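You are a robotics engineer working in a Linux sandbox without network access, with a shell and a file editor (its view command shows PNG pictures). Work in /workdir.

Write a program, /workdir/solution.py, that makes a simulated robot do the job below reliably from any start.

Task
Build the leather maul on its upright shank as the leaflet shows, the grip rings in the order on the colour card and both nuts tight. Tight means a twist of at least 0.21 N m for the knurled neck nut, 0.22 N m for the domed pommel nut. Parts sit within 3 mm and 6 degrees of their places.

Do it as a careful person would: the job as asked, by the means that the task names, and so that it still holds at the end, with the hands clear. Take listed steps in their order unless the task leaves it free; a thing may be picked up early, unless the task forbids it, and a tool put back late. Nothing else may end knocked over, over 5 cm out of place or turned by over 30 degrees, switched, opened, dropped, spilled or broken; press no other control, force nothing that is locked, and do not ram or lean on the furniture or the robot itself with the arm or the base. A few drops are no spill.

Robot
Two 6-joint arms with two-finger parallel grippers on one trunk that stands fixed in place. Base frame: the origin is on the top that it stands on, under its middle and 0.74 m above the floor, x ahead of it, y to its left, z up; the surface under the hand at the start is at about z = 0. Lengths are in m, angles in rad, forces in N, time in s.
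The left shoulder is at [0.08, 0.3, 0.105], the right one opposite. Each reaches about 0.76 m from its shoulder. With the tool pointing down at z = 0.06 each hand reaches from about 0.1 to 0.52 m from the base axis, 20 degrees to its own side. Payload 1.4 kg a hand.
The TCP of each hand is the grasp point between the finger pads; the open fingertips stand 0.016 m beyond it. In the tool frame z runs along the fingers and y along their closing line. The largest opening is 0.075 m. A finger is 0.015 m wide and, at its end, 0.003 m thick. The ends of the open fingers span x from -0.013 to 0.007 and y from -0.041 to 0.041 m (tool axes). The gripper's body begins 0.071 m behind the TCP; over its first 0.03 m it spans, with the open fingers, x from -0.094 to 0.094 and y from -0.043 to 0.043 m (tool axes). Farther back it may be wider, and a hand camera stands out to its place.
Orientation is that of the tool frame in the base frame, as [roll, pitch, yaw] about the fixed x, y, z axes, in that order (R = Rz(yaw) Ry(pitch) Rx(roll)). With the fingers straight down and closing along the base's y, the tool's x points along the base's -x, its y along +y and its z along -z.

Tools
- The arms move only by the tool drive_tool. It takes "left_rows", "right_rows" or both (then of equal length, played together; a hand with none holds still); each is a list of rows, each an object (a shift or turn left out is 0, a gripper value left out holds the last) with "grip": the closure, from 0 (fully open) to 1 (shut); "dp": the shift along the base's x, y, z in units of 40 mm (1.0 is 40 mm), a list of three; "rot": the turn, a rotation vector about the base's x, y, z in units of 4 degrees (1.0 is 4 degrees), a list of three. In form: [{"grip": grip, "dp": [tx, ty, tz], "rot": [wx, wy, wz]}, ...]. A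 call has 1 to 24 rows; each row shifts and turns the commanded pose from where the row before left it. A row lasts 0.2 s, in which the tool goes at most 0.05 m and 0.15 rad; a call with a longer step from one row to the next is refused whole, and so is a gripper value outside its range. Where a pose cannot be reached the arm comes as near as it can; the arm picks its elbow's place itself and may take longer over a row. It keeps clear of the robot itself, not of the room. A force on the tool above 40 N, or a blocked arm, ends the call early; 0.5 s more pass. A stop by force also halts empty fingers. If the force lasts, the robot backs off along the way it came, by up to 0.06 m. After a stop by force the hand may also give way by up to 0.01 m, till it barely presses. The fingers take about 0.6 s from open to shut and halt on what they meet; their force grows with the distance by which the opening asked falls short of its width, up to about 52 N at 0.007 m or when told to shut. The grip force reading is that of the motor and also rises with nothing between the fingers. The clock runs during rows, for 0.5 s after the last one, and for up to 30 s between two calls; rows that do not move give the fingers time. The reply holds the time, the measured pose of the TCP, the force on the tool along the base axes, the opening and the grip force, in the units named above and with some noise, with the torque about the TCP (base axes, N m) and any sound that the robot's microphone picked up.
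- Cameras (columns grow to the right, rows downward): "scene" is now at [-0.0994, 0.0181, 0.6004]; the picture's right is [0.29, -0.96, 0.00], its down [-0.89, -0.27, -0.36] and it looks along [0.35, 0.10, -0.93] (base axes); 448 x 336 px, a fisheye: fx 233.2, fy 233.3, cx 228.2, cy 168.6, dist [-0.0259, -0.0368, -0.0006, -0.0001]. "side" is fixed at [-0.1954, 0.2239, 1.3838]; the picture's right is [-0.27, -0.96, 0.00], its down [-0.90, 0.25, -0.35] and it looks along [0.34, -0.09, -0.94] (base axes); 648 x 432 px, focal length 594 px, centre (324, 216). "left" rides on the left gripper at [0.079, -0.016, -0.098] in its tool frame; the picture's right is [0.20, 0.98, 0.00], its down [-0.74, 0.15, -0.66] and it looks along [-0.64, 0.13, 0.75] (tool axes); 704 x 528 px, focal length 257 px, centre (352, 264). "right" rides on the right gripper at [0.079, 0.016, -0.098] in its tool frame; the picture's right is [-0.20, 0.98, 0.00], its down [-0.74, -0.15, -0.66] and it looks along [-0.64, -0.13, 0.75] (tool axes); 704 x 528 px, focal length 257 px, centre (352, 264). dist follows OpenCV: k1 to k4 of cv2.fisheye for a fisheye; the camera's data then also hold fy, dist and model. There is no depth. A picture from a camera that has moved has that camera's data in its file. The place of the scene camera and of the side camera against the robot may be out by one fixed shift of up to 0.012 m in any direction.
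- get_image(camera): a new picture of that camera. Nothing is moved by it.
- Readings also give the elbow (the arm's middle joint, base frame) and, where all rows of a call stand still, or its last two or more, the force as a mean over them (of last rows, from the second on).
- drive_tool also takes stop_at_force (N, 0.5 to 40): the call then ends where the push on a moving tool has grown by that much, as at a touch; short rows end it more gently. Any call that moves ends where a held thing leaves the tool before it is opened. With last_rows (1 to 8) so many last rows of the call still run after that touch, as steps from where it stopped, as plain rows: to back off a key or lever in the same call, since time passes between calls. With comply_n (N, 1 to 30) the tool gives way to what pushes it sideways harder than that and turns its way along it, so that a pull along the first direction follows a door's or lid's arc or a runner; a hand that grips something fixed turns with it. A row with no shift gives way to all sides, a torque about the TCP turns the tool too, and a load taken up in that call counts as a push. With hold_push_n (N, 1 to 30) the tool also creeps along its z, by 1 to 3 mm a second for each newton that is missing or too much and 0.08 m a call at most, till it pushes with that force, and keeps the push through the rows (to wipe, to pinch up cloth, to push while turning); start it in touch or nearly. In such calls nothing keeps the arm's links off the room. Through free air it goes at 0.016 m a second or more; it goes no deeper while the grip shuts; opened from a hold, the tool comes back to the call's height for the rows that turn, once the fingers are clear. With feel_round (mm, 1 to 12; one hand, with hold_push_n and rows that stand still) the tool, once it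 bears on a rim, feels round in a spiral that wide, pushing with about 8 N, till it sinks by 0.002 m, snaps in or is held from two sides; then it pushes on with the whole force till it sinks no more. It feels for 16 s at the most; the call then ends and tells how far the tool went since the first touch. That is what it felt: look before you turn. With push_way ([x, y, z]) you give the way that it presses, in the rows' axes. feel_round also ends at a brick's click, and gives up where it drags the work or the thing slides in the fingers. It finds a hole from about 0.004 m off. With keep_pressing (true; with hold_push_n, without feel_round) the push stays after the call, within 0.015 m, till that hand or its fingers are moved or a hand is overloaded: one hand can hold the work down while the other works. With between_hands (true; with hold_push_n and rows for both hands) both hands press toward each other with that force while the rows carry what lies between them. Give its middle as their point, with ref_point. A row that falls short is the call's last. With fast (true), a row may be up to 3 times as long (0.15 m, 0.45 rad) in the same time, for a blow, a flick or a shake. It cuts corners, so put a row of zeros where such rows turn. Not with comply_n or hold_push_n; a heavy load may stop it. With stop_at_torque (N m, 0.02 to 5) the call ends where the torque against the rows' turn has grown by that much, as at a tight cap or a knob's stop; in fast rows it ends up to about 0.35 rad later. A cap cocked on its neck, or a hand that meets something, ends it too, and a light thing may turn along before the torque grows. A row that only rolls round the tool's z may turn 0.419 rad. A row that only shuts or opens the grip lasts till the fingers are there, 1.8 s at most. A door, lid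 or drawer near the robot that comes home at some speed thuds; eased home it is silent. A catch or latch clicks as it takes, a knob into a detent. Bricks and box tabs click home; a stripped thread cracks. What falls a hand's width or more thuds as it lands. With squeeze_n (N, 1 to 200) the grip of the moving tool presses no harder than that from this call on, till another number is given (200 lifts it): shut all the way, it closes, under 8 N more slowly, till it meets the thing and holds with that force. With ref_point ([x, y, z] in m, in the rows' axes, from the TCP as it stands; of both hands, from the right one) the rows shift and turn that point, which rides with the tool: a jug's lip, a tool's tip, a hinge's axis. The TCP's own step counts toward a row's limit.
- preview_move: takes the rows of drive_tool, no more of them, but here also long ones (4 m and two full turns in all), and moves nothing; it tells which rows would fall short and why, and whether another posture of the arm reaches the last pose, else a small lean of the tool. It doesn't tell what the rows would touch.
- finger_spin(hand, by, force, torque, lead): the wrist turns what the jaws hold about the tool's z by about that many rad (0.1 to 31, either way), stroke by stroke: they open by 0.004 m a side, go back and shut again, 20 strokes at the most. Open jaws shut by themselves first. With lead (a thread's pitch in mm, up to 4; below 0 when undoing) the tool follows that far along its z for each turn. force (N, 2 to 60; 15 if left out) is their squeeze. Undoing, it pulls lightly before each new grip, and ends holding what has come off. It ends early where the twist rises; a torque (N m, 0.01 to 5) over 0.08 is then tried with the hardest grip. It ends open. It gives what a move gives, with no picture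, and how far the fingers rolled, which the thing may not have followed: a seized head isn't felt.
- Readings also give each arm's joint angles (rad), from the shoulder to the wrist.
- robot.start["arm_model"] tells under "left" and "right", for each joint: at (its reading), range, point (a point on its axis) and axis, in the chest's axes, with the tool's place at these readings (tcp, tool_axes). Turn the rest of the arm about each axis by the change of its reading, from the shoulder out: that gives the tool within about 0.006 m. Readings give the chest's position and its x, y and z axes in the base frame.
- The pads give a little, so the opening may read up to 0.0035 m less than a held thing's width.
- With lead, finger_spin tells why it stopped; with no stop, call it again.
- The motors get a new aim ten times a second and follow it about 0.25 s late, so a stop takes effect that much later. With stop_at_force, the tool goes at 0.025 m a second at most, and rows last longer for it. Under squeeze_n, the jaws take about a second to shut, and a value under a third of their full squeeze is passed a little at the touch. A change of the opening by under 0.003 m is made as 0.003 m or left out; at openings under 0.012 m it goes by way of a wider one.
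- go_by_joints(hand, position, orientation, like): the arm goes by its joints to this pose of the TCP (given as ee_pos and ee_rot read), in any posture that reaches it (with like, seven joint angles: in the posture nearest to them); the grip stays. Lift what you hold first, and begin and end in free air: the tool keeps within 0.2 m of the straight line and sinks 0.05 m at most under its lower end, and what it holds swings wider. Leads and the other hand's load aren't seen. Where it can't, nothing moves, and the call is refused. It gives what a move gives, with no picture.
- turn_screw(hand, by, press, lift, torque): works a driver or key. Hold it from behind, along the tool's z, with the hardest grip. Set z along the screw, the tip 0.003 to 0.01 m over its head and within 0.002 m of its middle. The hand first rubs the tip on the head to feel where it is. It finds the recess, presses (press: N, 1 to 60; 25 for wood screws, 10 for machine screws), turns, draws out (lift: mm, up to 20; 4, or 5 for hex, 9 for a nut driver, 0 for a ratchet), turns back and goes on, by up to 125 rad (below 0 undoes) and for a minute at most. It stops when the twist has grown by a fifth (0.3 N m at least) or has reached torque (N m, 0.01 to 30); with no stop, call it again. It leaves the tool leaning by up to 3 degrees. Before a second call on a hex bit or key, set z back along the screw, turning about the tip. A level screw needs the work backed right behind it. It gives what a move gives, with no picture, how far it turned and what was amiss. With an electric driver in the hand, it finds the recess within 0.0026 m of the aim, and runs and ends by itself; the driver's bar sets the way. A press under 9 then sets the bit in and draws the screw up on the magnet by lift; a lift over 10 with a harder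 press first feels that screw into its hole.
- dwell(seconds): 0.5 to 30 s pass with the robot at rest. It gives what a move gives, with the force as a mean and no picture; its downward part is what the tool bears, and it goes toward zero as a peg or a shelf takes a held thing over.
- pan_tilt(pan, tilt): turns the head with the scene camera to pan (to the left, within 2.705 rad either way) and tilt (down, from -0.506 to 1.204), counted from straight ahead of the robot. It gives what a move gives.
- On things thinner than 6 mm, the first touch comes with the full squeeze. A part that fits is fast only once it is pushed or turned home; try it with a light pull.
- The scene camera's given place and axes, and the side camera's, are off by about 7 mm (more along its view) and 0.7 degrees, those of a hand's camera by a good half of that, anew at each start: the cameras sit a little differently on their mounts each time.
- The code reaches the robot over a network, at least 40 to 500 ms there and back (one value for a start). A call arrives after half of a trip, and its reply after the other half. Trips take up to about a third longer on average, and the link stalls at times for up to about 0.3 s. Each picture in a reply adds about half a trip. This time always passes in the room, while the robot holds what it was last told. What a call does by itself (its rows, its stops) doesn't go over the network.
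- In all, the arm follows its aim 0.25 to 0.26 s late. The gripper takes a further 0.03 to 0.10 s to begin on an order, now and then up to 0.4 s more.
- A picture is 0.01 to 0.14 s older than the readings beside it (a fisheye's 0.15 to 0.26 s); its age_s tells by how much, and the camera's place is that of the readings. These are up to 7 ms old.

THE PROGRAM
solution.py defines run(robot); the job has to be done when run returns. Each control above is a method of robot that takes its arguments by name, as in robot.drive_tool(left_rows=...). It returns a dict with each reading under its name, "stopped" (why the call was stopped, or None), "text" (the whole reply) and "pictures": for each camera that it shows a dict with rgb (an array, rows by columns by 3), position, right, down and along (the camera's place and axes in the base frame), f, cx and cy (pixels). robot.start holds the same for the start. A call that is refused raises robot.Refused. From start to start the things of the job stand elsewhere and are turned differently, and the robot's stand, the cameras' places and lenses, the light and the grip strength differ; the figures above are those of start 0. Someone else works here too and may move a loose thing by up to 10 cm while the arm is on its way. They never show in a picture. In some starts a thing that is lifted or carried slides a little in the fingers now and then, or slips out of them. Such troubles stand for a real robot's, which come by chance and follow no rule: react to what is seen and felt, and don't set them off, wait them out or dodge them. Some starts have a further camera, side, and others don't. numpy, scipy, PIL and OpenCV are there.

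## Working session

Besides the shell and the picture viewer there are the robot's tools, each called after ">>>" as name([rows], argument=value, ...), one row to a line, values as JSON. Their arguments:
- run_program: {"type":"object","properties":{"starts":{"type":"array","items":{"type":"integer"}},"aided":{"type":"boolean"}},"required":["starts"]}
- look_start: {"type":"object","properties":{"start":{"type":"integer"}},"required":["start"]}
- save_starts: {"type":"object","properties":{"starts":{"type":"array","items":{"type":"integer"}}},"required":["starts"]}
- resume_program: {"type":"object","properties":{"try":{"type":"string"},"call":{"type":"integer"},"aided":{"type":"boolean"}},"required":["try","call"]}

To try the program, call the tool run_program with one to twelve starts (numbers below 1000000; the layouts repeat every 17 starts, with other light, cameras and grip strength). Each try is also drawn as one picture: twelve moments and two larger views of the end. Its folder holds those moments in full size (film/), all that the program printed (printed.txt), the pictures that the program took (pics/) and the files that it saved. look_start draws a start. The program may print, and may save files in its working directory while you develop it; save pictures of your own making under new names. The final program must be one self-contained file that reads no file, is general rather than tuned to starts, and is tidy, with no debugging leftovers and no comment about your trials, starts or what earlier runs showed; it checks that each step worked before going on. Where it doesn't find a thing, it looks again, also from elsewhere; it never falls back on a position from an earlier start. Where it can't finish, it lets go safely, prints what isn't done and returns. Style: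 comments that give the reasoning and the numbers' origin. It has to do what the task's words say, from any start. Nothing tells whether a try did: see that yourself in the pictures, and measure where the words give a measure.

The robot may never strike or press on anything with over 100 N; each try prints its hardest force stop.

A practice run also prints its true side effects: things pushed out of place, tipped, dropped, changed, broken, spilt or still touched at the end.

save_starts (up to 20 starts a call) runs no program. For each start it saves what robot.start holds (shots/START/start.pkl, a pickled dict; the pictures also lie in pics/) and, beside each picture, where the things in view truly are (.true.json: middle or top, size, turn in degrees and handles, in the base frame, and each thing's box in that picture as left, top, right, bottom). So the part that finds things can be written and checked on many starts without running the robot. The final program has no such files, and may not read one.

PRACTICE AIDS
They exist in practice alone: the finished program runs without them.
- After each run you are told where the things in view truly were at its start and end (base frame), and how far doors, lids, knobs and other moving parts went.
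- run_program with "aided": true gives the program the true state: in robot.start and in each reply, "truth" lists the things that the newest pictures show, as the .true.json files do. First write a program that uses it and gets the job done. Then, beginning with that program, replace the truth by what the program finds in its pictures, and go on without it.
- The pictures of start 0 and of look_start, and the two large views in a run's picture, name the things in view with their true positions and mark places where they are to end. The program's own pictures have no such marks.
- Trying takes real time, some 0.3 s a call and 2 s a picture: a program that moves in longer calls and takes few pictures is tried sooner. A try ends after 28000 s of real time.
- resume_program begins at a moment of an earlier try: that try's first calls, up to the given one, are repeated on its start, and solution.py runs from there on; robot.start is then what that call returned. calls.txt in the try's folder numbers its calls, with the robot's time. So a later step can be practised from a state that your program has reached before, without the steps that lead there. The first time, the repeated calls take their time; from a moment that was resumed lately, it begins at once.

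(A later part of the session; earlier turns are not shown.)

```bash
cd /workdir/src; cat p5_move.py; cat p6_look.py
```

```text
from p4_map import *  # build


# ---------------------------------------------------------------------------- moving

FELL_SHORT = "out of reach"


class Mover:
    """Drives the arms along free paths."""

    MARGIN = 0.02      # the soft joints leave the tool up to about a centimetre off its path

    def __init__(self, robot, room):
        self.robot, self.room = robot, room

    def drive(self, arm, rows, **options):
        """Play the rows; returns why they were cut short, or None."""
        for first in range(0, len(rows), 24):
            try:
                reply = self.robot.drive_tool(**{arm.hand + "_rows": rows[first:first + 24]}, **options)
            except self.robot.Refused as refusal:
                raise Trouble(f"a move of the {arm.hand} arm was refused ({refusal})") from None
            for each in self.room.arms:
                each.read(reply)
            # A row that the robot will not finish ends the call too, but is told only in words.
            stopped = reply["stopped"] or next((line for line in reply["text"].splitlines() if FELL_SHORT in line), None)
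            if stopped:
                return stopped
        return None

    def follow(self, arm, postures):
        """Go through the postures, one row each, and come to rest. The rows count from where
        the arm is read, so whatever the command was ahead of it (friction, load) is kept."""
        p, R = arm.fk(np.vstack([arm.q, postures]))
        rows = []
        for shift, angle in zip(np.diff(p, axis=0), rotvec(R[1:] @ np.swapaxes(R[:-1], 1, 2))):
            # A row allows 0.05 m and 0.15 rad.
            parts = int(max(norm(shift) / 0.049, norm(angle) / 0.148)) + 1
            rows += [{"dp": (shift / parts / 0.04).tolist(), "rot": (angle / parts / (4 * DEG)).tolist()}] * parts
        return self.drive(arm, rows + [{}])

    def pass_through(self, arm, postures):
        stopped = self.follow(arm, postures)
        if stopped:
            raise Trouble(f"the {arm.hand} arm was stopped ({stopped})")

    def grip(self, arm, gap, squeeze=None):
        options = {"squeeze_n": squeeze} if squeeze else {}
        self.drive(arm, [{"grip": float(np.clip(1 - gap / FULL_GAP, 0, 1))}], **options)

    def slide(self, arm, p, R, step=0.015):
        """Straight to the true pose p, R, by `step` a row."""
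        p0, R0 = arm.tool()
        angle = rotvec(R @ R0.T)
        count = int(max(norm(p - p0) / step, norm(angle) / 0.1)) + 1
        part = np.arange(1, count + 1)[:, None] / count
        postures, room = arm.solve(p0 + part * (p - p0), rot(part * angle) @ R0)
        if room[-1] < -0.02:
            raise Trouble(f"the {arm.hand} arm cannot reach there")
        self.pass_through(arm, postures)

    def settle(self, arm, p, R, within, tries=5):
        """Repeat the last bit of a move until friction has let the tool arrive."""
        for _ in range(tries):
            if norm(arm.tool()[0] - p) < within:
                return
            self.slide(arm, p, R)
            # Friction and the heaviest load account for 0.013; to ask again would be to push.
            if norm(arm.tool()[0] - p) > 0.02:
                raise Trouble(f"something holds the {arm.hand} hand back")

    def sidestep(self, arm):
        """Leave a tight spot on the level, by 0.06 toward the most space; False if none is to be gained."""
        p, R = arm.tool()
        ends = p + np.linspace(0, 0.06, 5)[:, None, None] * turn(2, np.arange(16) * np.pi / 8)[..., 0]
        q, room = arm.solve(ends, R)
        free = np.minimum(room / 10, self.room.clearance(arm, q))
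        gain = (free[-1] - free[0]) * (free.min(0) > min(free[0, 0] - 0.001, 0.005))
        if gain.max() > 0.002:
            self.slide(arm, ends[-1, gain.argmax()], R)
        return gain.max() > 0.002

    def route(self, arm, goal):
        """Postures through which straight joint moves lead to the goal, or None."""
        ends = np.array([arm.q, goal])
        at_ends = self.room.clearance(arm, ends) - 0.002

        def free(a, b):
            q = a + np.linspace(0, 1, 34)[1:-1, None, None] * (b - a)
            # Close to an end that is itself tight, the path only has to gain space gradually.
            needed = (at_ends + 0.04 * norm(q[..., None, :] - ends)).min(-1)
            return (self.room.clearance(arm, q) > np.minimum(needed, self.MARGIN)).all(0)

        if free(ends[:1], ends[1:])[0]:
            return [goal]
        detour = norm(arm.poses - ends[0]) + norm(arm.poses - goal)
        vias = arm.poses[np.argsort(detour)[:1500:3]]
        vias = vias[self.room.clearance(arm, vias) > 1.5 * self.MARGIN][:200]
        from_start, to_goal = [], []
        for first in range(0, len(vias), 20):
            some = vias[first:first + 20]
            a, b = free(ends[0], some), free(some, goal)
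            if (a & b).any():
                return [some[np.argmax(a & b)], goal]
            from_start += list(some[a])
            to_goal += list(some[b])
        for via in from_start[:15] if to_goal else []:
            joined = free(via, np.array(to_goal[:20]))
            if joined.any():
                return [via, to_goal[np.argmax(joined)], goal]
        return None

    def travel(self, arm, goal):
        """Go to the posture by a free route; False if there is none."""
        route = self.route(arm, goal)
        for q in route or []:
            p, R = arm.fk(np.linspace(arm.q, q, 30))
            length = norm(np.diff(p, axis=0)).max() * 29
            angle = norm(rotvec(R[1:] @ np.swapaxes(R[:-1], 1, 2))).max() * 29
            # Easing in and out peaks at pi/2 of the mean step.
            count = int(np.pi / 2 * max(length / 0.04, angle / 0.14)) + 1
            eased = (1 - np.cos(np.pi * np.arange(1, count + 1) / count)) / 2
            stopped = self.follow(arm, arm.q + eased[:, None] * (q - arm.q))
            if stopped and FELL_SHORT in stopped:
                return False
            if stopped:
                raise Trouble(f"the {arm.hand} arm was stopped on its way ({stopped})")
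        return route is not None

    def go(self, arm, goal, within=0.0):
        """Travel to the posture, with the other arm moved aside if it is in the way."""
        other = self.room.other(arm)
        self.make_way(other, goal[None])
        if norm(arm.q - goal) < within or self.travel(arm, goal):
            return
        self.make_way(other, np.linspace(arm.q, goal, 8))
        if not (self.travel(arm, goal) or self.park(other) and self.travel(arm, goal)):
            raise Trouble(f"the {arm.hand} arm finds no free way")

    def rests(self, arm):
        """Postures with the hand drawn back over its own foot; the first points a little outward."""
        bearing = np.sign(arm.foot[1]) * np.array([25, 45, 65, 85, 5, -15]) * DEG
        p = arm.foot + np.c_[0.15 * np.cos(bearing), 0.15 * np.sin(bearing), np.full(6, 0.27)]
        return arm.solve(p, aim(bearing, np.full(6, 45 * DEG)))[0]

    def make_way(self, arm, postures):
        """Get this arm clear of the postures that the other one is about to take."""
        centres = self.room.other(arm).balls(postures)[0].reshape(-1, 3)
        radii = np.tile(self.room.other(arm).balls()[1], len(postures))
        choices = np.vstack([arm.q, self.rests(arm)])
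        apart = np.array([(cdist(centres, c) - r - radii[:, None]).min() for c, r in map(arm.balls, choices)])
        for k in np.argsort(-np.minimum(apart, ARMS_APART + 0.035), kind="stable"):
            if k == 0 or self.travel(arm, choices[k]):
                return

    def park(self, arm):
        return any(norm(arm.q - q) < 0.1 or self.travel(arm, q) for q in self.rests(arm))

    def go_to_best(self, arm, postures, merit, share=lambda q: 1):
        """Travel to the free posture with the most merit. `share` tells how much of a posture's
        merit holds; it is slow, so only the most promising ones are asked."""
        order = np.argsort(-merit)[:min(400, np.count_nonzero(merit > 0))]
        if len(order):
            order = order[self.room.clearance(arm, postures[order]) > 0.03]
        ranked = []
        for k in order[:80]:
            if len(ranked) > 3 and merit[k] < ranked[0][0]:
                break
            ranked = sorted(ranked + [(merit[k] * share(postures[k]), k)], reverse=True)
            ranked = [item for item in ranked if item[0] > 0]
        return any(self.travel(arm, postures[k]) for _, k in ranked[:5])
from p5_move import *  # build


# ---------------------------------------------------------------------------- finding things

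# Places on the table that one of the arms can reach, 4 cm apart.
CELLS = at_height(grid(np.arange(0, 0.62, 0.04), np.arange(-0.64, 0.65, 0.04)), 0.005)
SEATED = 0.004        # a part on its seat shows within 2 mm of it, and the next one 8 mm or more off


class Finder(Mover):
    """Moves the cameras about and keeps the map up to date."""

    def picture(self, arm):
        return self.robot.get_image(camera=arm.hand)["pictures"][arm.hand]

    def view(self, arm):
        return View(self.picture(arm), arm, self.room.table_colour)

    def overview(self, pan=0.0, tilt=1.0):
        self.robot.pan_tilt(pan=pan, tilt=tilt)
        # The fisheye's picture is up to 0.26 s old, so the head has to rest first.
        self.robot.dwell(seconds=0.5)
        return View(self.robot.get_image(camera="scene")["pictures"]["scene"], None, self.room.table_colour)

    def raise_hands(self):
        """Nothing is known of the table yet, so the hands go straight up and then back."""
        for arm in self.room.arms:
            self.grip(arm, FULL_GAP)
            self.slide(arm, at_height(arm.tool()[0], 0.27), aim(0.0, 38 * DEG), step=0.03)
            self.slide(arm, *arm.tool(self.rests(arm)[0]), step=0.03)

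    def find_fixtures(self):
        """The shank's plate, the card and the leaflet, roughly, from the head's camera."""
        far = np.arange(0.25, 0.76, 0.012), np.arange(-0.7, 0.71, 0.012), np.arange(-60, 61, 4) * DEG
        near = np.arange(0.12, 0.55, 0.008), np.arange(-0.5, 0.51, 0.008), np.arange(-90, 90, 15) * DEG
        wanted = [(Box, PLATE, plate_template(PLATE, 0.008), grid(*near)),
                  (Sign, CARD_SIZE, sign_template(CARD_SIZE, 0.012), grid(*far)),
                  (Sign, LEAFLET_SIZE, sign_template(LEAFLET_SIZE, 0.012), grid(*far))]
        best, views = [(0, None)] * 3, []
        for pan, tilt in ((0, 1.0), (0.5, 0.9), (-0.5, 0.9), (0, 0.7)):
            views.append(self.overview(pan, tilt))
            self.room.table_colour = views[0].table_colour
            for k, (kind, size, template, poses) in enumerate(wanted):
                pose, score = best_pose(views[-1:], template, poses)
                if score > best[k][0]:
                    best[k] = score, kind(pose[:2], pose[2], size)
            note('fixtures', [(round(s, 2), b.xy, round(b.yaw / DEG)) for s, b in best])  # dev
            if min(score for score, _ in best) > 0.6:
                break
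        for name, (score, _) in zip(("shank", "colour card", "leaflet"), best):
            if score < 0.45:
                raise Trouble(f"the {name} was not found")
        self.room.plate, self.room.card, self.room.leaflet = (box for _, box in best)
        self.room.add_overview(views[0])

    def scan(self, arm, points, weights, used):
        """Look from where the most of these weighted points show well, and unlike the `used`
        postures. Returns the picture and how well each point showed, or None."""
        def quality(q):
            framed, rays = arm.frames(q, points)
            steep = -unit(rays)[..., 2]
            # Within 0.3 m a ring is over 27 px wide; at 0.5 m, or under 25 degrees, its bore is lost.
            return framed * np.clip((0.5 - norm(rays)) / 0.2, 0, 1) * np.clip((steep - 0.42) / 0.2, 0, 1)

        def share(q):
            worth = quality(q) * weights
            counted = worth > 0.02 * worth.max()
            return worth[counted] @ self.room.in_sight(arm, q, points[counted]) / worth.sum()

        postures = arm.poses[:2000]
        merit = quality(postures) @ weights
        for q in used:
            merit[norm(postures - q) < 0.5] = 0
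        if not self.go_to_best(arm, postures, merit, share):
            return None
        used.append(arm.q)
        picture = self.picture(arm)
        seen = self.room.add_look(View(picture, arm, self.room.table_colour))
        note('scan', arm.hand, len(seen), 'of', len(self.room.things))  # dev
        return picture, quality(arm.q) * self.room.in_sight(arm, arm.q, points)

    def survey(self):
        """Calibrate each arm on seven pictures of the parts, then refine the fixtures' places."""
        room, views = self.room, []
        boxes = room.plate, room.card, room.leaflet
        edges = [sign.face(np.array([-0.4, 0, 0.4]) * sign.size[1], 0.005) for sign in boxes[1:]]
        marks = np.vstack([[at_height(t.xy, 0.005) for t in (*room.things, room.plate)], *edges])
        points = np.vstack([marks, CELLS])
        for arm in room.arms:
            weights = np.r_[np.ones(len(marks)), 0.04 * np.exp(-(norm(CELLS[:, :2] - room.plate.xy) / 0.35) ** 2)]
            used, pictures = [], []
            while len(used) < 7 or room.looks[arm] < 5 and len(used) < 12:
                picture, shown = self.scan(arm, points, weights, used) or (None, None)
                if picture is None:
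                    break
                pictures.append(picture)
                weights *= 1 - 0.5 * shown
            if room.looks[arm] < 3:
                raise Trouble(f"the {arm.hand} hand sees too few parts to be calibrated")
            # In the median of the pictures only the fingers stay sharp.
            room.add_fingers(View(dict(pictures[0], rgb=np.median([p["rgb"] for p in pictures], 0)), arm, room.table_colour))
            views += [(picture, arm) for picture in pictures]
            self.park(arm)
        views = [View(picture, arm, room.table_colour) for picture, arm in views]
        for box, template in zip(boxes, (plate_template, sign_template, sign_template)):
            pose = np.r_[box.xy, box.yaw]
            for slack, span in ((0.006, 0.036), (0.003, 0.006), (0.0015, 0.002)):
                around = grid(*[np.linspace(-span, span, 13)] * 2, np.linspace(-1, 1, 7) * min(span / box.size[1] * 2, 0.2))
                pose, score = best_pose(views, template(box.size, slack), pose + around)
            note('refined', score, (pose[:2] - box.xy) * 1e3, (pose[2] - box.yaw) / DEG, pose[:2] * 1e3)  # dev
            box.xy, box.yaw = pose[:2], pose[2]
        room.doubt = 0.0
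        note('fingers', [len(f) for f in room.fingers.values()])  # dev

    def look_at(self, arm, points, merit, used=(), depth=0.035, allowed=lambda q: True):
        """Take the arm to where all the points are in view, which lie at most `depth` inside
        what is looked at, and away from the `used` postures. `merit` rates lines of sight."""
        framed, rays = arm.frames(arm.poses, points)
        merit = framed.all(1) * merit(rays.mean(1)) * (1 - 0.05 * norm(arm.poses - arm.q))
        for q in used:
            merit[norm(arm.poses - q) < 0.6] = 0
        return self.go_to_best(arm, arm.poses, merit, lambda q: self.room.in_sight(arm, q, points, depth).all() and allowed(q))

    def inspect(self, arm, thing):
        """Whether the part shows at its place from a good viewpoint."""
        middle = at_height(thing.xy, thing.shape.middle)
        points = middle + 0.8 * thing.shape.bulk * np.vstack([UP, turn(2, np.arange(4) * np.pi / 2)[:, 0]])

        def merit(ray):
            return np.exp(-((norm(ray) - 0.2) / 0.1) ** 2) * np.clip(-unit(ray)[:, 2] - 0.5, 0, 0.3)

        return self.look_at(arm, points, merit, depth=2 * thing.shape.bulk) and thing in self.room.add_look(self.view(arm))

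    def read_card(self):
        room = self.room
        corners = room.card.face(np.array([-0.04, 0.06, -0.04, 0.06]), np.array([0.02, 0.02, 0.13, 0.13]))
        facing = unit(np.cross(corners[2] - corners[0], corners[1] - corners[0]))
        for arm in sorted(room.arms, key=lambda arm: norm(arm.foot[:2] - room.card.xy)):
            used = []
            while len(used) < 3 and self.look_at(arm, corners, lambda ray: unit(ray) @ facing * 0.2 / np.maximum(norm(ray), 0.2), used):
                used.append(arm.q)
                if room.read_card(self.view(arm)):
                    return
            self.park(arm)
        raise Trouble("the colour card could not be read")

    def find(self, index, near=None):
        """Each part is told from the others with more certainty when all are known. So the table
        is searched while any from `index` on is missing: first `near` where one was lost, then
        wherever the head's camera shows something new."""
        room = self.room
        unseen = np.ones(len(CELLS))
        used = {arm: [] for arm in room.arms}
        for look in range(24):
            if all(room.assign(index)):
                break
            note('assign', room.costs.round(0))  # dev
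            if look % 8 == (0 if near is None else 2):
                for arm in room.arms:
                    self.park(arm)
                for pan in (0, 0.6, -0.6)[:1 + 2 * (look > 2)]:
                    room.add_overview(self.overview(pan, 1.1))
            hints = [t for t in room.things if not t.sightings]
            weights = np.exp(-(norm(CELLS[:, :2] - room.plate.xy) / 0.4) ** 2)
            if near is not None:
                weights += 10 * np.exp(-(norm(CELLS[:, :2] - near) / 0.12) ** 2)
            points = np.vstack([CELLS, *(at_height(t.xy, 0.005) for t in hints)])
            weights = np.r_[weights * unseen, np.full(len(hints), 30)]
            focus = weights @ points / weights.sum()
            # The nearer arm takes two looks out of three.
            arm = sorted(room.arms, key=lambda arm: norm(arm.foot - focus))[look % 3 == 2]
            self.park(room.other(arm))
            _, shown = self.scan(arm, points, weights, used[arm]) or (None, np.zeros(len(points)))
            unseen *= 1 - 0.85 * shown[:len(CELLS)]
            ruled_out = [t for t, well in zip(hints, shown[len(CELLS):]) if well > 0.5 and not t.sightings]
            room.things = [t for t in room.things if t not in ruled_out]
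        note('assigned', room.costs.round(0))  # dev

    def surround(self, xy):
        """Up to five views of the table round xy, from different sides."""
        weights, views = np.exp(-(norm(CELLS[:, :2] - xy) / 0.08) ** 2), []
        for arm in sorted(self.room.arms, key=lambda arm: -norm(arm.foot[:2] - xy)):
            self.park(self.room.other(arm))
            used = []
            for _ in range(5 - len(views) if arm.foot[1] * xy[1] > 0 else 2 * (abs(xy[1]) < 0.15)):
                seen = self.scan(arm, CELLS, weights, used)
                views += [View(seen[0], arm, self.room.table_colour)] if seen else []
        return views

    def rise(self, index, arm):
        """How far over its seat a part shows on the shank; None if the stack ends below it. It is
        enough if `arm`, which has just left the part, sees it seated; else more views are added."""
        room, shape = self.room, ORDER[index]
        centre = at_height(room.plate.xy, SEATS[index] + shape.middle)
        rises = np.arange(-0.016, np.clip(TIP - SEATS[index], 0.03, 0.08), 0.0005)
        points = centre + np.array([[0, 0, -0.01], [0, 0, 0.03]])

        def merit(ray):
            slope = np.arcsin(-unit(ray)[:, 2])
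            return np.exp(-((norm(ray) - 0.17) / 0.1) ** 2 - ((slope - 0.3) / 0.4) ** 2)

        scores, used, rise = [], {each: [] for each in room.arms}, -1
        for k, viewer in enumerate([arm] + 2 * sorted(room.arms, key=lambda each: norm(each.foot - centre))):
            if viewer and (k == 0 or self.look_at(viewer, points, merit, used[viewer], 0.05)):
                used[viewer].append(viewer.q)
                view = self.view(viewer)
                scores.append(view.stack_ends(shape, centre, rises))
                score = np.mean(scores, 0)
                # The plain head shows with a score of 0.3 to 0.6, the other parts with 0.5 to 0.9.
                rise = rises[score.argmax()] if score.max() > (0.23 if shape is HEAD else 0.33) else -1
                note('   rise', rise * 1e3, score.max(), 'this view', rises[scores[-1].argmax()] * 1e3, scores[-1].max())  # dev
                dump_seat(view, room, index, rise)  # dev
                if abs(rise) < SEATED:
                    break
        return rise if rise > -SEATED else None
```

```bash
cd /workdir/src; cat p1_arm.py; cat p2_room.py
```

```text
import cv2
import numpy as np
from scipy.ndimage import maximum_filter
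from scipy.optimize import linear_sum_assignment
from scipy.spatial.distance import cdist
from scipy.spatial.transform import Rotation

UP = np.array([0.0, 0.0, 1.0])
DEG = np.pi / 180
from dev_note import note, checkpoint, dump, dump_seat, true_state, true_nut  # dev


class Trouble(Exception):
    """A step that did not work; the text says which."""


# ---------------------------------------------------------------------------- geometry

def norm(v):
    return np.linalg.norm(v, axis=-1)


def unit(v):
    return v / np.maximum(norm(v), 1e-12)[..., None]


def rot(vector):
    return Rotation.from_rotvec(vector).as_matrix()


def rotvec(R):
    return Rotation.from_matrix(R).as_rotvec()


def turn(axis, angle):
    """Rotations about x, y or z (0, 1, 2) for an array of angles."""
    i, j = (axis + 1) % 3, (axis + 2) % 3
    R = np.zeros(np.shape(angle) + (3, 3))
    R[..., axis, axis] = 1
    R[..., i, i] = R[..., j, j] = np.cos(angle)
    R[..., j, i] = np.sin(angle)
    R[..., i, j] = -R[..., j, i]
    return R


def aim(yaw, pitch):
    """Tool axes with the closing line level and the fingers `pitch` up from straight down,
    leaning toward the compass direction `yaw`."""
    return turn(2, yaw) @ turn(1, np.pi - pitch)


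def at_height(xy, z):
    xy = np.asarray(xy)[..., :2]
    return np.concatenate([xy, np.zeros(xy.shape[:-1] + (1,)) + np.asarray(z)[..., None]], -1)


def grid(*axes):
    return np.stack(np.meshgrid(*axes, indexing="ij"), -1).reshape(-1, len(axes))


def picture_pose(picture):
    axes = np.array([picture["right"], picture["down"], picture["along"]]).T
    return np.array(picture["position"], float), Rotation.from_matrix(axes).as_matrix()


# ---------------------------------------------------------------------------- one arm

# Balls that cover the gripper, as x, y, z, radius in tool axes: the data sheet's spans, and
# the fingers' taper as the hand's own camera shows it. A finger's y counts from its pad.
FINGER_BALLS = np.array([[-0.003, 0.002, 0.010, 0.009], [-0.005, 0.004, -0.006, 0.012],
                         [-0.012, 0.008, -0.028, 0.017], [-0.008, 0.013, -0.058, 0.019],
                         [-0.045, 0.013, -0.058, 0.024]])
BODY_BALLS = np.array([[-0.019, 0.022, -0.092, 0.028], [-0.019, -0.022, -0.092, 0.028],
                       [-0.069, 0.022, -0.092, 0.028], [-0.069, -0.022, -0.092, 0.028],
                       [-0.078, 0.0, -0.084, 0.020], [-0.044, 0.0, -0.125, 0.036],
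                       [-0.044, 0.0, -0.170, 0.055]])
FULL_GAP = 0.075
# Corners of the last 36 mm of a finger, from its outline in the hand's own pictures.
FINGER_END = np.array([[5.2, 0.5, 16], [5.2, 3.5, 16], [-7.4, 0.5, 16], [-7.4, 3.5, 16],
                       [-8.2, 0.5, -20], [6.1, 0.5, -20], [6.1, 8.6, -20]]) / 1000


class Arm:
    """Kinematics of one arm, as read and as it truly stands.

    Joint angles q always mean readings. The true pose differs from the read one by degrees
    and centimetres; `errors` describes that and is estimated from the arm's own pictures:
    6 joint offsets, sag per N m of joints 2 to 4, shift (3) and tilt (2) of the foot, and
    shift (3) and turn (3) of the camera on its mount. USUAL and SPREAD are the mean and the
    scatter that such fits give for this make of arm; its foot leans back by a degree.
    """

    USUAL = np.r_[np.zeros(6), 0.06 * DEG, np.zeros(6), -1 * DEG, np.zeros(6)]
    SPREAD = np.r_[np.array([0.7, 1.2, 1.2, 3, 1.5, 3, 0.05, 0.15, 0.35]) * DEG, 0.015, 0.008, 0.006,
                   [0.45 * DEG] * 2, [0.004] * 3, [0.35 * DEG] * 3]
    AXES = (2, 1, 1, 1, 0, 2)

    def __init__(self, start, hand):
        self.hand = hand
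        self.errors = self.USUAL
        self.load = None
        self._measure(start["arm_model"][hand], np.array(start["chest position"]))
        self.read(start)
        p, R = self.fk(self.q)
        eye, eye_axes = picture_pose(start["pictures"][hand])
        self.eye, self.eye_axes = R.T @ (eye - p), R.T @ eye_axes
        self.poses = self._free_poses()

    def _measure(self, model, chest):
        """Link vectors, from the maker's model turned back to where the arm stands straight up."""
        used = [i for i, axis in enumerate(model["axis"]) if np.any(axis)]
        axes, points = unit(np.array(model["axis"])[used]), np.array(model["point"])[used] + chest
        tcp = np.array(model["tcp"]) + chest
        straight = np.array([0, 0, 0, 0, np.pi / 2, 0])
        for i in reversed(range(6)):
            R = rot(axes[i] * (straight[i] - model["at"][used[i]]))
            tcp = points[i] + R @ (tcp - points[i])
            points[i + 1:] = points[i] + (points[i + 1:] - points[i]) @ R.T
            axes[i + 1:] = axes[i + 1:] @ R.T
        sign = np.sign(axes[range(6), self.AXES])
        self.limits = np.sort((np.array(model["range"])[used] - straight[:, None]) * sign[:, None])
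        wrist = [points[5, 0], 0, points[4, 2]]
        nodes = np.array([points[0] * [1, 1, 0], *points[1:4], wrist, wrist, tcp])
        nodes[:, 1] = points[0, 1]
        self.foot, self.links = nodes[0], np.diff(nodes, axis=0)

    def _free_poses(self):
        """A fixed spread of postures above the table, to look from and to route through."""
        low = [0.10, -110 * DEG, 0.10, -70 * DEG, -15 * DEG, -20 * DEG]
        high = [0.45, 110 * DEG, 0.40, 70 * DEG, 65 * DEG, 20 * DEG]
        reach, bearing, z, yaw, pitch, roll = np.random.default_rng(0).uniform(low, high, (30000, 6)).T
        p = self.foot + np.c_[reach * np.cos(bearing), reach * np.sin(bearing), z]
        q, room = self.ik(p, aim(bearing + yaw, pitch) @ turn(2, roll))
        # Nothing is known of the room beside and behind the table, so the hand stays over it.
        return q[(room > 0.12) & (abs(p[:, 1]) < 0.52) & (p[:, 0] > 0.08)]

    def read(self, reply):
        R = Rotation.from_euler("xyz", reply[self.hand + "_ee_rot"]).as_matrix()
        self.q = self.ik(np.array(reply[self.hand + "_ee_pos"]), R)[0]
        self.gap = reply[self.hand + "_finger_gap"]
        self.force = np.array(reply[self.hand + "_force"])
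        self.torque = np.array(reply[self.hand + "_wrist_torque"])

    def _chain(self, q):
        """Places of foot, joints and TCP, and the tool's axes."""
        R, points = np.eye(3), [self.foot + np.zeros(q.shape[:-1] + (3,))]
        for i, axis in enumerate(self.AXES):
            R = R @ turn(axis, q[..., i])
            points.append(points[-1] + R @ self.links[i])
        return np.stack(points, -2), R

    def fk(self, q):
        points, R = self._chain(q)
        return points[..., -1, :], R

    def ik(self, p, R):
        """Elbow-up joint angles, and the room (rad) left to the nearest limit."""
        wrist = p - R @ self.links[5] - self.foot
        q1 = np.arctan2(wrist[..., 1], wrist[..., 0])
        M = turn(2, -q1) @ R
        lean = np.arctan2(M[..., 0, 2], M[..., 2, 2]) % (2 * np.pi)
        q5 = -np.arcsin(np.clip(M[..., 1, 2], -1, 1))
        q6 = np.arctan2(M[..., 1, 0], M[..., 1, 1])
        x = norm(wrist[..., :2]) - self.links[0, 0] - self.links[3, 2] * np.sin(lean)
        z = wrist[..., 2] - self.links[0, 2] - self.links[3, 2] * np.cos(lean)
        a, b = norm(self.links[1:3])
        bend = np.arccos(np.clip((x * x + z * z - a * a - b * b) / (2 * a * b), -1, 1))
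        q2 = np.arctan2(x, z) - np.arctan2(b * np.sin(bend), a + b * np.cos(bend))
        q3 = bend - np.arctan2(self.links[2, 0], self.links[2, 2])
        q = np.stack([q1, q2, q3, lean - q2 - q3, q5, q6], -1)
        return q, self.room(q)

    def room(self, q):
        # Under 0.55 rad on joint 3 the elbow is nearly straight and the arm steers badly.
        return np.minimum(np.minimum(q - self.limits[:, 0], self.limits[:, 1] - q).min(-1), q[..., 2] - 0.55)

    def _bend(self, q, errors):
        """True joint angles less read ones. Weights (N m at full lever) are rough guesses for an
        arm of this size; the estimated sag makes up for them."""
        hand = 1.3 * np.sin(q[..., 1:4].sum(-1))
        forearm = 4.8 * np.sin(q[..., 1:3].sum(-1) + np.arctan2(self.links[2, 0], self.links[2, 2]))
        upper_arm = 8.0 * np.sin(q[..., 1])
        bend = np.zeros(q.shape) + errors[:6]
        bend[..., 1:4] += errors[6:9] * np.stack([hand + forearm + upper_arm, hand + forearm, hand], -1)
        return bend

    def skeleton(self, q, errors=None):
        errors = self.errors if errors is None else errors
        points, R = self._chain(q + self._bend(q, errors))
        tilt = rot([*errors[12:14], 0])
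        return self.foot + errors[9:12] + (points - self.foot) @ tilt.T, tilt @ R

    def tool(self, q=None, errors=None):
        """Where the TCP truly is, and the tool's true axes."""
        points, R = self.skeleton(self.q if q is None else q, errors)
        return points[..., -1, :], R

    def camera(self, q=None, errors=None):
        errors = self.errors if errors is None else errors
        p, R = self.tool(q, errors)
        return p + R @ (self.eye + errors[14:17]), R @ rot(errors[17:20]) @ self.eye_axes

    def solve(self, p, R):
        """Readings at which the tool truly stands at p, R, and their room."""
        tilt = rot([*self.errors[12:14], 0])
        true, room = self.ik(self.foot + (p - self.foot - self.errors[9:12]) @ tilt, tilt.T @ R)
        q = true - self._bend(true - self._bend(true, self.errors), self.errors)
        return q, np.minimum(room + 0.1, self.room(q))

    def frames(self, q, points):
        """Whether the camera at each posture has each point in the part of its picture that the
        fingers leave free, and the lines from the camera to the points."""
        eye, axes = self.camera(q)
        rays = points - eye[..., None, :]
        local = rays @ axes
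        across, down = np.moveaxis(local[..., :2] / np.maximum(local[..., 2:], 1e-3), -1, 0)
        return (abs(across) < 1.2) & (down > -0.88) & (down < np.where(abs(across) > 0.7, 0, -0.3)), rays

    def finger(self, side):
        """Corners of a finger's end (side 1 or -1) in tool axes."""
        return (FINGER_END + [0, self.gap / 2, 0]) * [1, side, 1]

    def hand_balls(self, gap):
        """Fingers first, then body, camera and what is carried."""
        finger = FINGER_BALLS + [0, gap / 2, 0, 0]
        balls = [finger, finger * [1, -1, 1, 1], BODY_BALLS, [[*self.eye, 0.024]]]
        if self.load:
            balls.append([[*self.load.centre, self.load.shape.bulk]])
        return np.concatenate(balls)

    def balls(self, q=None, gap=None, errors=None):
        """Centres and radii of balls that cover the hand and then, five each, forearm and upper arm."""
        points, R = self.skeleton(self.q if q is None else q, errors)
        hand = self.hand_balls(self.gap if gap is None else gap)
        along = np.linspace(1, 0.2, 5)[:, None]
        centres = [points[..., 6:, :] + hand[:, :3] @ np.swapaxes(R, -1, -2)]
        centres += [points[..., [i], :] * (1 - along) + points[..., [i + 1], :] * along for i in (2, 1)]
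        return np.concatenate(centres, -2), np.r_[hand[:, 3], [0.045] * 10]
from p1_arm import *  # build


# ---------------------------------------------------------------------------- the things

class Shape:
    """A turned part, given by the radius of the bore in its top face and by its outline as
    (radius, height) pairs, all in mm."""

    def __init__(self, name, bore, *outline):
        self.name, self.bore = name, bore / 1000
        self.profile = np.array(outline) / 1000
        self.radius, self.height = self.profile.max(0)
        self.middle = self.height / 2
        # Fingertips go almost down to the table, but take the tall head above its middle.
        self.hold = 0.003 if self.height < 0.03 else 0.04
        self.bulk = np.hypot(self.radius, self.height / 2)
        angle = np.linspace(0, 2 * np.pi, 48, endpoint=False)
        self.points = np.array([[r * np.cos(a), r * np.sin(a), z - self.middle]
                                for r, z in self.profile for a in angle])


# Sizes of the kit, measured in calibrated pictures.
HEAD = Shape("head", 6.2, (25, 0), (28, 3), (28, 57), (25, 60))
WIDE_WASHER = Shape("wide washer", 6, (22, 0), (23, 1), (23, 7), (22, 8))
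NECK_NUT = Shape("neck nut", 5.6, (15.5, 0), (16.3, 1), (16.3, 13), (15.5, 14))
RING = Shape("ring", 4.2, (15, 0), (16, 1), (16, 9), (15, 10))
SMALL_WASHER = Shape("small washer", 4.2, (15, 0), (16, 1), (16, 7), (15, 8))
POMMEL = Shape("pommel nut", 0, (14, 0), (17, 4), (18, 10), (17, 15), (14, 19), (7, 22))
# The leaflet's order, from the bottom up.
ORDER = [HEAD, WIDE_WASHER, NECK_NUT] + [RING] * 9 + [SMALL_WASHER, POMMEL]
PLATE = np.array([0.09, 0.12, 0.008])    # the board under the socket
SOCKET_TOP = 0.020
SEATS = SOCKET_TOP + np.cumsum([0] + [shape.height for shape in ORDER])
TIP = 0.211                              # height of the shank's upper end
ROD = 0.004                              # radius of its upper half
LEAN = 30 * DEG                          # card and leaflet lean back by this
ARMS_APART = 0.04                        # the robot itself keeps its arms this far apart


class Box:
    """An upright box. `size` is along its heading, across it, and up."""

    def __init__(self, xy, yaw, size):
        self.xy, self.yaw, self.size = np.array(xy, float), yaw, np.array(size)

    def local(self, points):
        return (points - at_height(self.xy, 0)) @ turn(2, self.yaw)

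    def distance(self, points):
        return norm(np.maximum(abs(self.local(points)) - self.size * [0.5, 0.5, 1], 0))


class Sign(Box):
    """Card or leaflet: a sheet that leans back over its foot and faces against its heading."""

    def distance(self, points):
        x, _, z = np.moveaxis(self.local(points), -1, 0)
        return np.maximum(super().distance(points), z * np.sin(LEAN) - (x + self.size[0] / 2) * np.cos(LEAN))

    def face(self, right, up):
        """Points of the sheet, counted from the middle of its lower edge."""
        local = np.stack(np.broadcast_arrays(up * np.sin(LEAN) - self.size[0] / 2, -right, up * np.cos(LEAN)), -1)
        return at_height(self.xy, 0) + local @ turn(2, self.yaw).T


CARD_SIZE = (0.100, 0.200, 0.135)
LEAFLET_SIZE = (0.193, 0.420, 0.265)
# The card's nine colour stripes, from number 1 at the head end: 0.064 wide, 0.01 high.
STRIPES = 0.0305 + 0.01137 * np.arange(9)
STRIPE_MIDDLE = 0.004


class Room:
    """What is known to stand on the table, and how far points are from it."""

    def __init__(self, start):
        self.arms = [Arm(start, hand) for hand in ("left", "right")]
        self.things = []
        self.card = self.leaflet = self.plate = None
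        self.base_plates = [Box(arm.foot[:2], 0, (0.072, 0.2, 0.006)) for arm in self.arms]
        self.guarded = [Box(arm.foot[:2], 0, (0.075, 0.215, 0.06)) for arm in self.arms]
        self.built = SOCKET_TOP           # how high the shank is filled
        # Until the survey is done, the head's camera and each arm can be 25 mm out.
        self.doubt = 0.04

    def other(self, arm):
        return self.arms[arm is self.arms[0]]

    def posts(self, skip=None):
        """Upright cylinders as x, y, radius, top."""
        posts = [(-0.02, 0, 0.06, 0.25), (-0.07, 0, 0.06, 0.7)]      # the head's mast leans back
        posts += [(*thing.xy, thing.shape.radius, thing.shape.height) for thing in self.things if thing is not skip]
        if self.plate and skip is not self.plate:
            # The socket, then head, grip and rod with the 2 to 3 mm that they can lean.
            steps = (0.033, SOCKET_TOP), (0.03, min(self.built, SEATS[2])), (0.019, self.built), (ROD + 0.003, TIP)
            posts += [(*self.plate.xy, *step) for step in steps]
        return np.array(posts)

    def distance(self, points, skip=None):
        """Distance to all but the table top and the arms."""
        under = self.plate if skip in self.things and self.floor(skip.xy, skip.shape) else None
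        return np.minimum(cylinder_distance(points, self.posts(skip)), self.box_distance(points, under))

    def box_distance(self, points, skip=None):
        boxes = (self.card, self.leaflet, self.plate, *self.base_plates)
        return np.min([box.distance(points) for box in boxes if box not in (None, skip)], 0)

    def floor(self, xy, shape):
        """How much the plate raises a part at xy: 5 mm if it leans on the edge, 8 mm if on top."""
        return 0.006 * (self.plate.distance(at_height(xy, 0)) < shape.radius - 0.005)

    def arm_distance(self, points, arm):
        centres, radii = arm.balls()
        nearest = (cdist(points.reshape(-1, 3), centres) - radii).min(1).reshape(points.shape[:-1])
        return np.minimum(nearest, self.base_distance(points, arm))

    @staticmethod
    def base_distance(points, arm):
        return cylinder_distance(points, np.array([[*arm.foot[:2], 0.055, 0.155]]))

    def guard_distance(self, arm, q, gap):
        """For each ball of the hand, the distance to where the robot refuses to take it: near the
        feet, the shoulder and the upper arm. It goes by its readings; the sizes are from preview_move."""
        centres = arm.balls(q, gap, 0 * arm.errors)[0]
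        hand, upper_arm = centres[..., :-10, :], centres[..., -5:, :]
        shoulder = arm.foot + turn(2, q[..., :1]) @ [0.033, 0, 0.105]
        return np.min([norm(hand - shoulder) - 0.042, norm(hand[..., None, :] - upper_arm[..., None, :, :]).min(-1) - 0.032,
                       *(box.distance(hand) for box in self.guarded), *(self.base_distance(hand, each) for each in self.arms)], 0)

    def clearance(self, arm, q, gap=None, touching=None, alone=False):
        """Free space around the arm at postures q. With `touching`, fingers and load may meet
        that thing and the table; with `alone`, the other arm is taken to be out of the way."""
        centres, radii = arm.balls(q, gap)
        hand = len(radii) - 10
        free = np.minimum(self.distance(centres) - self.doubt, centres[..., 2])
        if touching:
            working = list(range(2 * len(FINGER_BALLS))) + [hand - 1] * bool(arm.load)
            free[..., working] = self.distance(centres[..., working, :], touching)
        if not alone:
            free = np.minimum(free, self.arm_distance(centres, self.other(arm)) - ARMS_APART)
        free[..., :hand] = np.minimum(free[..., :hand], self.guard_distance(arm, q, gap))
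        return (free - radii).min(-1)

    def in_sight(self, arm, q, points, stop_short=0.035):
        """Whether the camera of the arm at posture q has a free line to each point."""
        eye = arm.camera(q)[0]
        rays = points - eye
        samples = eye + np.linspace(0.02, norm(rays) - stop_short, 40)[..., None] * unit(rays)
        free = np.minimum(self.distance(samples), self.arm_distance(samples, self.other(arm)))
        return np.minimum(free, self.base_distance(samples, arm)).min(0) > 0


def cylinder_distance(points, posts):
    flat = points.reshape(-1, 3)
    beside = np.maximum(cdist(flat[:, :2], posts[:, :2]) - posts[:, 2], 0)
    above = np.maximum(flat[:, 2:] - posts[:, 3], 0)
    return np.sqrt((beside * beside + above * above).min(1)).reshape(points.shape[:-1])
```

```bash
cd /workdir/runs; cut -c1-200 031_start60/notes.txt | head -70; ls 031_start60 | head -30
```

```text
[13s #9] fixtures [(np.float64(0.82), array([0.32, 0.01]), 0), (np.float64(0.76), array([0.48, 0.28]), -8), (np.float64(0.79), array([ 0.59, -0.24]), -4)]
[20s #11] scan left 7 of 17
[24s #13] scan left 5 of 17
[28s #16] scan left 7 of 17
[31s #18] scan left 9 of 17
[37s #21] scan left 5 of 17
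[46s #25] scan left 2 of 17
[50s #27] scan left 9 of 17
[59s #30] scan right 7 of 18
[63s #32] scan right 10 of 18
[67s #34] scan right 8 of 18
[72s #37] scan right 6 of 18
[79s #40] scan right 5 of 18
[86s #43] scan right 3 of 18
[92s #45] scan right 7 of 18
[97s #46] refined 0.384 [10.33  0.67] 0.0 [330.33  12.67]
[97s #46] refined 0.452 [1. 0.] -2.292 [479. 284.]
[97s #46] refined 0.328 [12.33  8.  ] 4.184 [ 598.33 -236.  ]
[97s #46] fingers [2, 2]
[102s #48] card 0.813 0.045 [[-0.82 -1.25 -1.4 ] [-0.12 -0.34 -0.73] [-1.65 -0.44 -0.3 ] [-0.79 -1.25 -1.4 ] [-0.01 -0.93 -1.47] [-0.78 -1.22 -1.37] [-1.63 -0.41 -0.28] [-0.09 -0.3  -0.69] [-1.45 -1.4
[102s #48] checkpoint 0
[102s #48] assigned [ 0.  1.  5.  2.  0.  1. 11.  3.  9.  2.  0.  6.  1.  0.]
[102s #48] plan 0 head [ 0.39 -0.16] 1.0 right
[116s #57] take head right 22 55 off [-0.27 -0.18 -0.04] map [0.13 0.03]
[119s #59] gap 54.6
[119s #59] carry [10, 8, 5] 0.02
[122s #60]    ! drive_tool stopped in row 10 (right hand): the held thing left the tool; the commanded pose is now the measured one
[122s #60] TROUBLE the right arm was stopped (stopped in row 10 (right hand): the held thing left the tool; the commanded pose is now the measured one)
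[122s #60] checkpoint 0
[131s #64] assign [25.  1.  5.  1.  0.  1. 11.  3.  9.  2.  0.  6.  1.  0.]
[137s #66] scan right 9 of 13
[137s #66] assign [25.  2.  5.  1.  0.  1. 11.  3.  9.  1.  1.  6.  1.  0.]
[148s #69] scan left 7 of 13
[148s #69] assign [25.  2.  5.  1.  0.  1. 11.  3.  9.  1.  1.  6.  1.  0.]
[162s #75] scan right 8 of 15
[162s #75] assign [25.  2.  5.  1.  0.  1. 11.  3.  7.  1.  1.  6.  1.  0.]
[171s #78] scan left 4 of 15
[171s #78] assign [25.  2.  5.  1.  0.  1. 11.  3.  7.  1.  1.  5.  1.  0.]
[178s #81] scan right 5 of 14
[178s #81] assign [25.  2.  5.  1.  0.  1. 11.  3.  7.  1.  1.  5.  1.  0.]
[183s #83] scan right 7 of 13
[183s #83] assign [25.  2.  5.  1.  0.  1. 11.  3.  7.  1.  0.  4.  1.  0.]
[191s #86] scan left 2 of 13
[191s #86] assign [25.  2.  5.  1.  0.  1. 11.  4.  7.  1.  0.  4.  1.  0.]
[205s #90] scan right 1 of 13
[205s #90] assign [25.  2.  5.  1.  0.  1. 11.  4.  7.  1.  0.  4.  1.  0.]
[217s #94] scan left 6 of 13
[217s #94] assign [25.  2.  5.  1.  0.  0. 11.  5.  7.  1.  1.  4.  1.  0.]
[224s #97] scan right 3 of 13
[224s #97] assign [25.  2.  4.  1.  0.  0.  9.  5.  7.  1.  1.  4.  1.  0.]
[240s #109] scan right 0 of 20
[240s #109] assign [25.  2.  4.  1.  0.  0.  9.  5.  7.  1.  1.  4.  1.  0.]
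[245s #111] scan right 3 of 16
[245s #111] assign [25.  2.  3.  1.  0.  0.  9.  5.  7.  1.  1.  4.  1.  0.]
[253s #114] scan left 0 of 15
[253s #114] assign [25.  2.  3.  1.  0.  0.  9.  5.  7.  1.  1.  4.  1.  0.]
[259s #116] scan left 7 of 13
[259s #116] assign [25.  2.  3.  1.  0.  0.  9.  5.  7.  1.  1.  5.  1.  0.]
[267s #119] scan right 2 of 13
[267s #119] assign [25.  2.  3.  5.  0.  0.  9.  5.  7.  1.  1.  5.  1.  0.]
[278s #123] scan left 4 of 13
[278s #123] assign [25.  2.  3.  5.  0.  0. 10.  5.  7.  1.  1.  5.  1.  0.]
[284s #126] scan left 1 of 13
[284s #126] assign [25.  2.  3.  5.  0.  0. 10.  5.  7.  1.  1.  5.  1.  0.]
[294s #129] scan right 1 of 13
[294s #129] assign [25.  2.  3.  2.  0.  0.  6.  5.  5.  1.  1.  5.  1.  0.]
[312s #141] scan right 0 of 18
[312s #141] assign [25.  2.  3.  2.  0.  0.  6.  5.  5.  1.  1.  5.  1.  0.]
[321s #144] scan left 3 of 16
[321s #144] assign [25.  2.  3.  2.  0.  0.  5.  5.  5.  0.  1.  5.  1.  0.]
calls.txt
ck_171.pkl
ck_175.pkl
ck_177.pkl
ck_211.pkl
ck_221.pkl
ck_331.pkl
ck_334.pkl
ck_343.pkl
ck_456.pkl
ck_459.pkl
ck_468.pkl
ck_48.pkl
ck_578.pkl
ck_581.pkl
ck_590.pkl
ck_60.pkl
ck_700.pkl
ck_703.pkl
ck_712.pkl
ck_825.pkl
ck_828.pkl
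ck_837.pkl
ck_947.pkl
ck_950.pkl
ck_959.pkl
dumps.pkl
film
film.png
log.pkl
```

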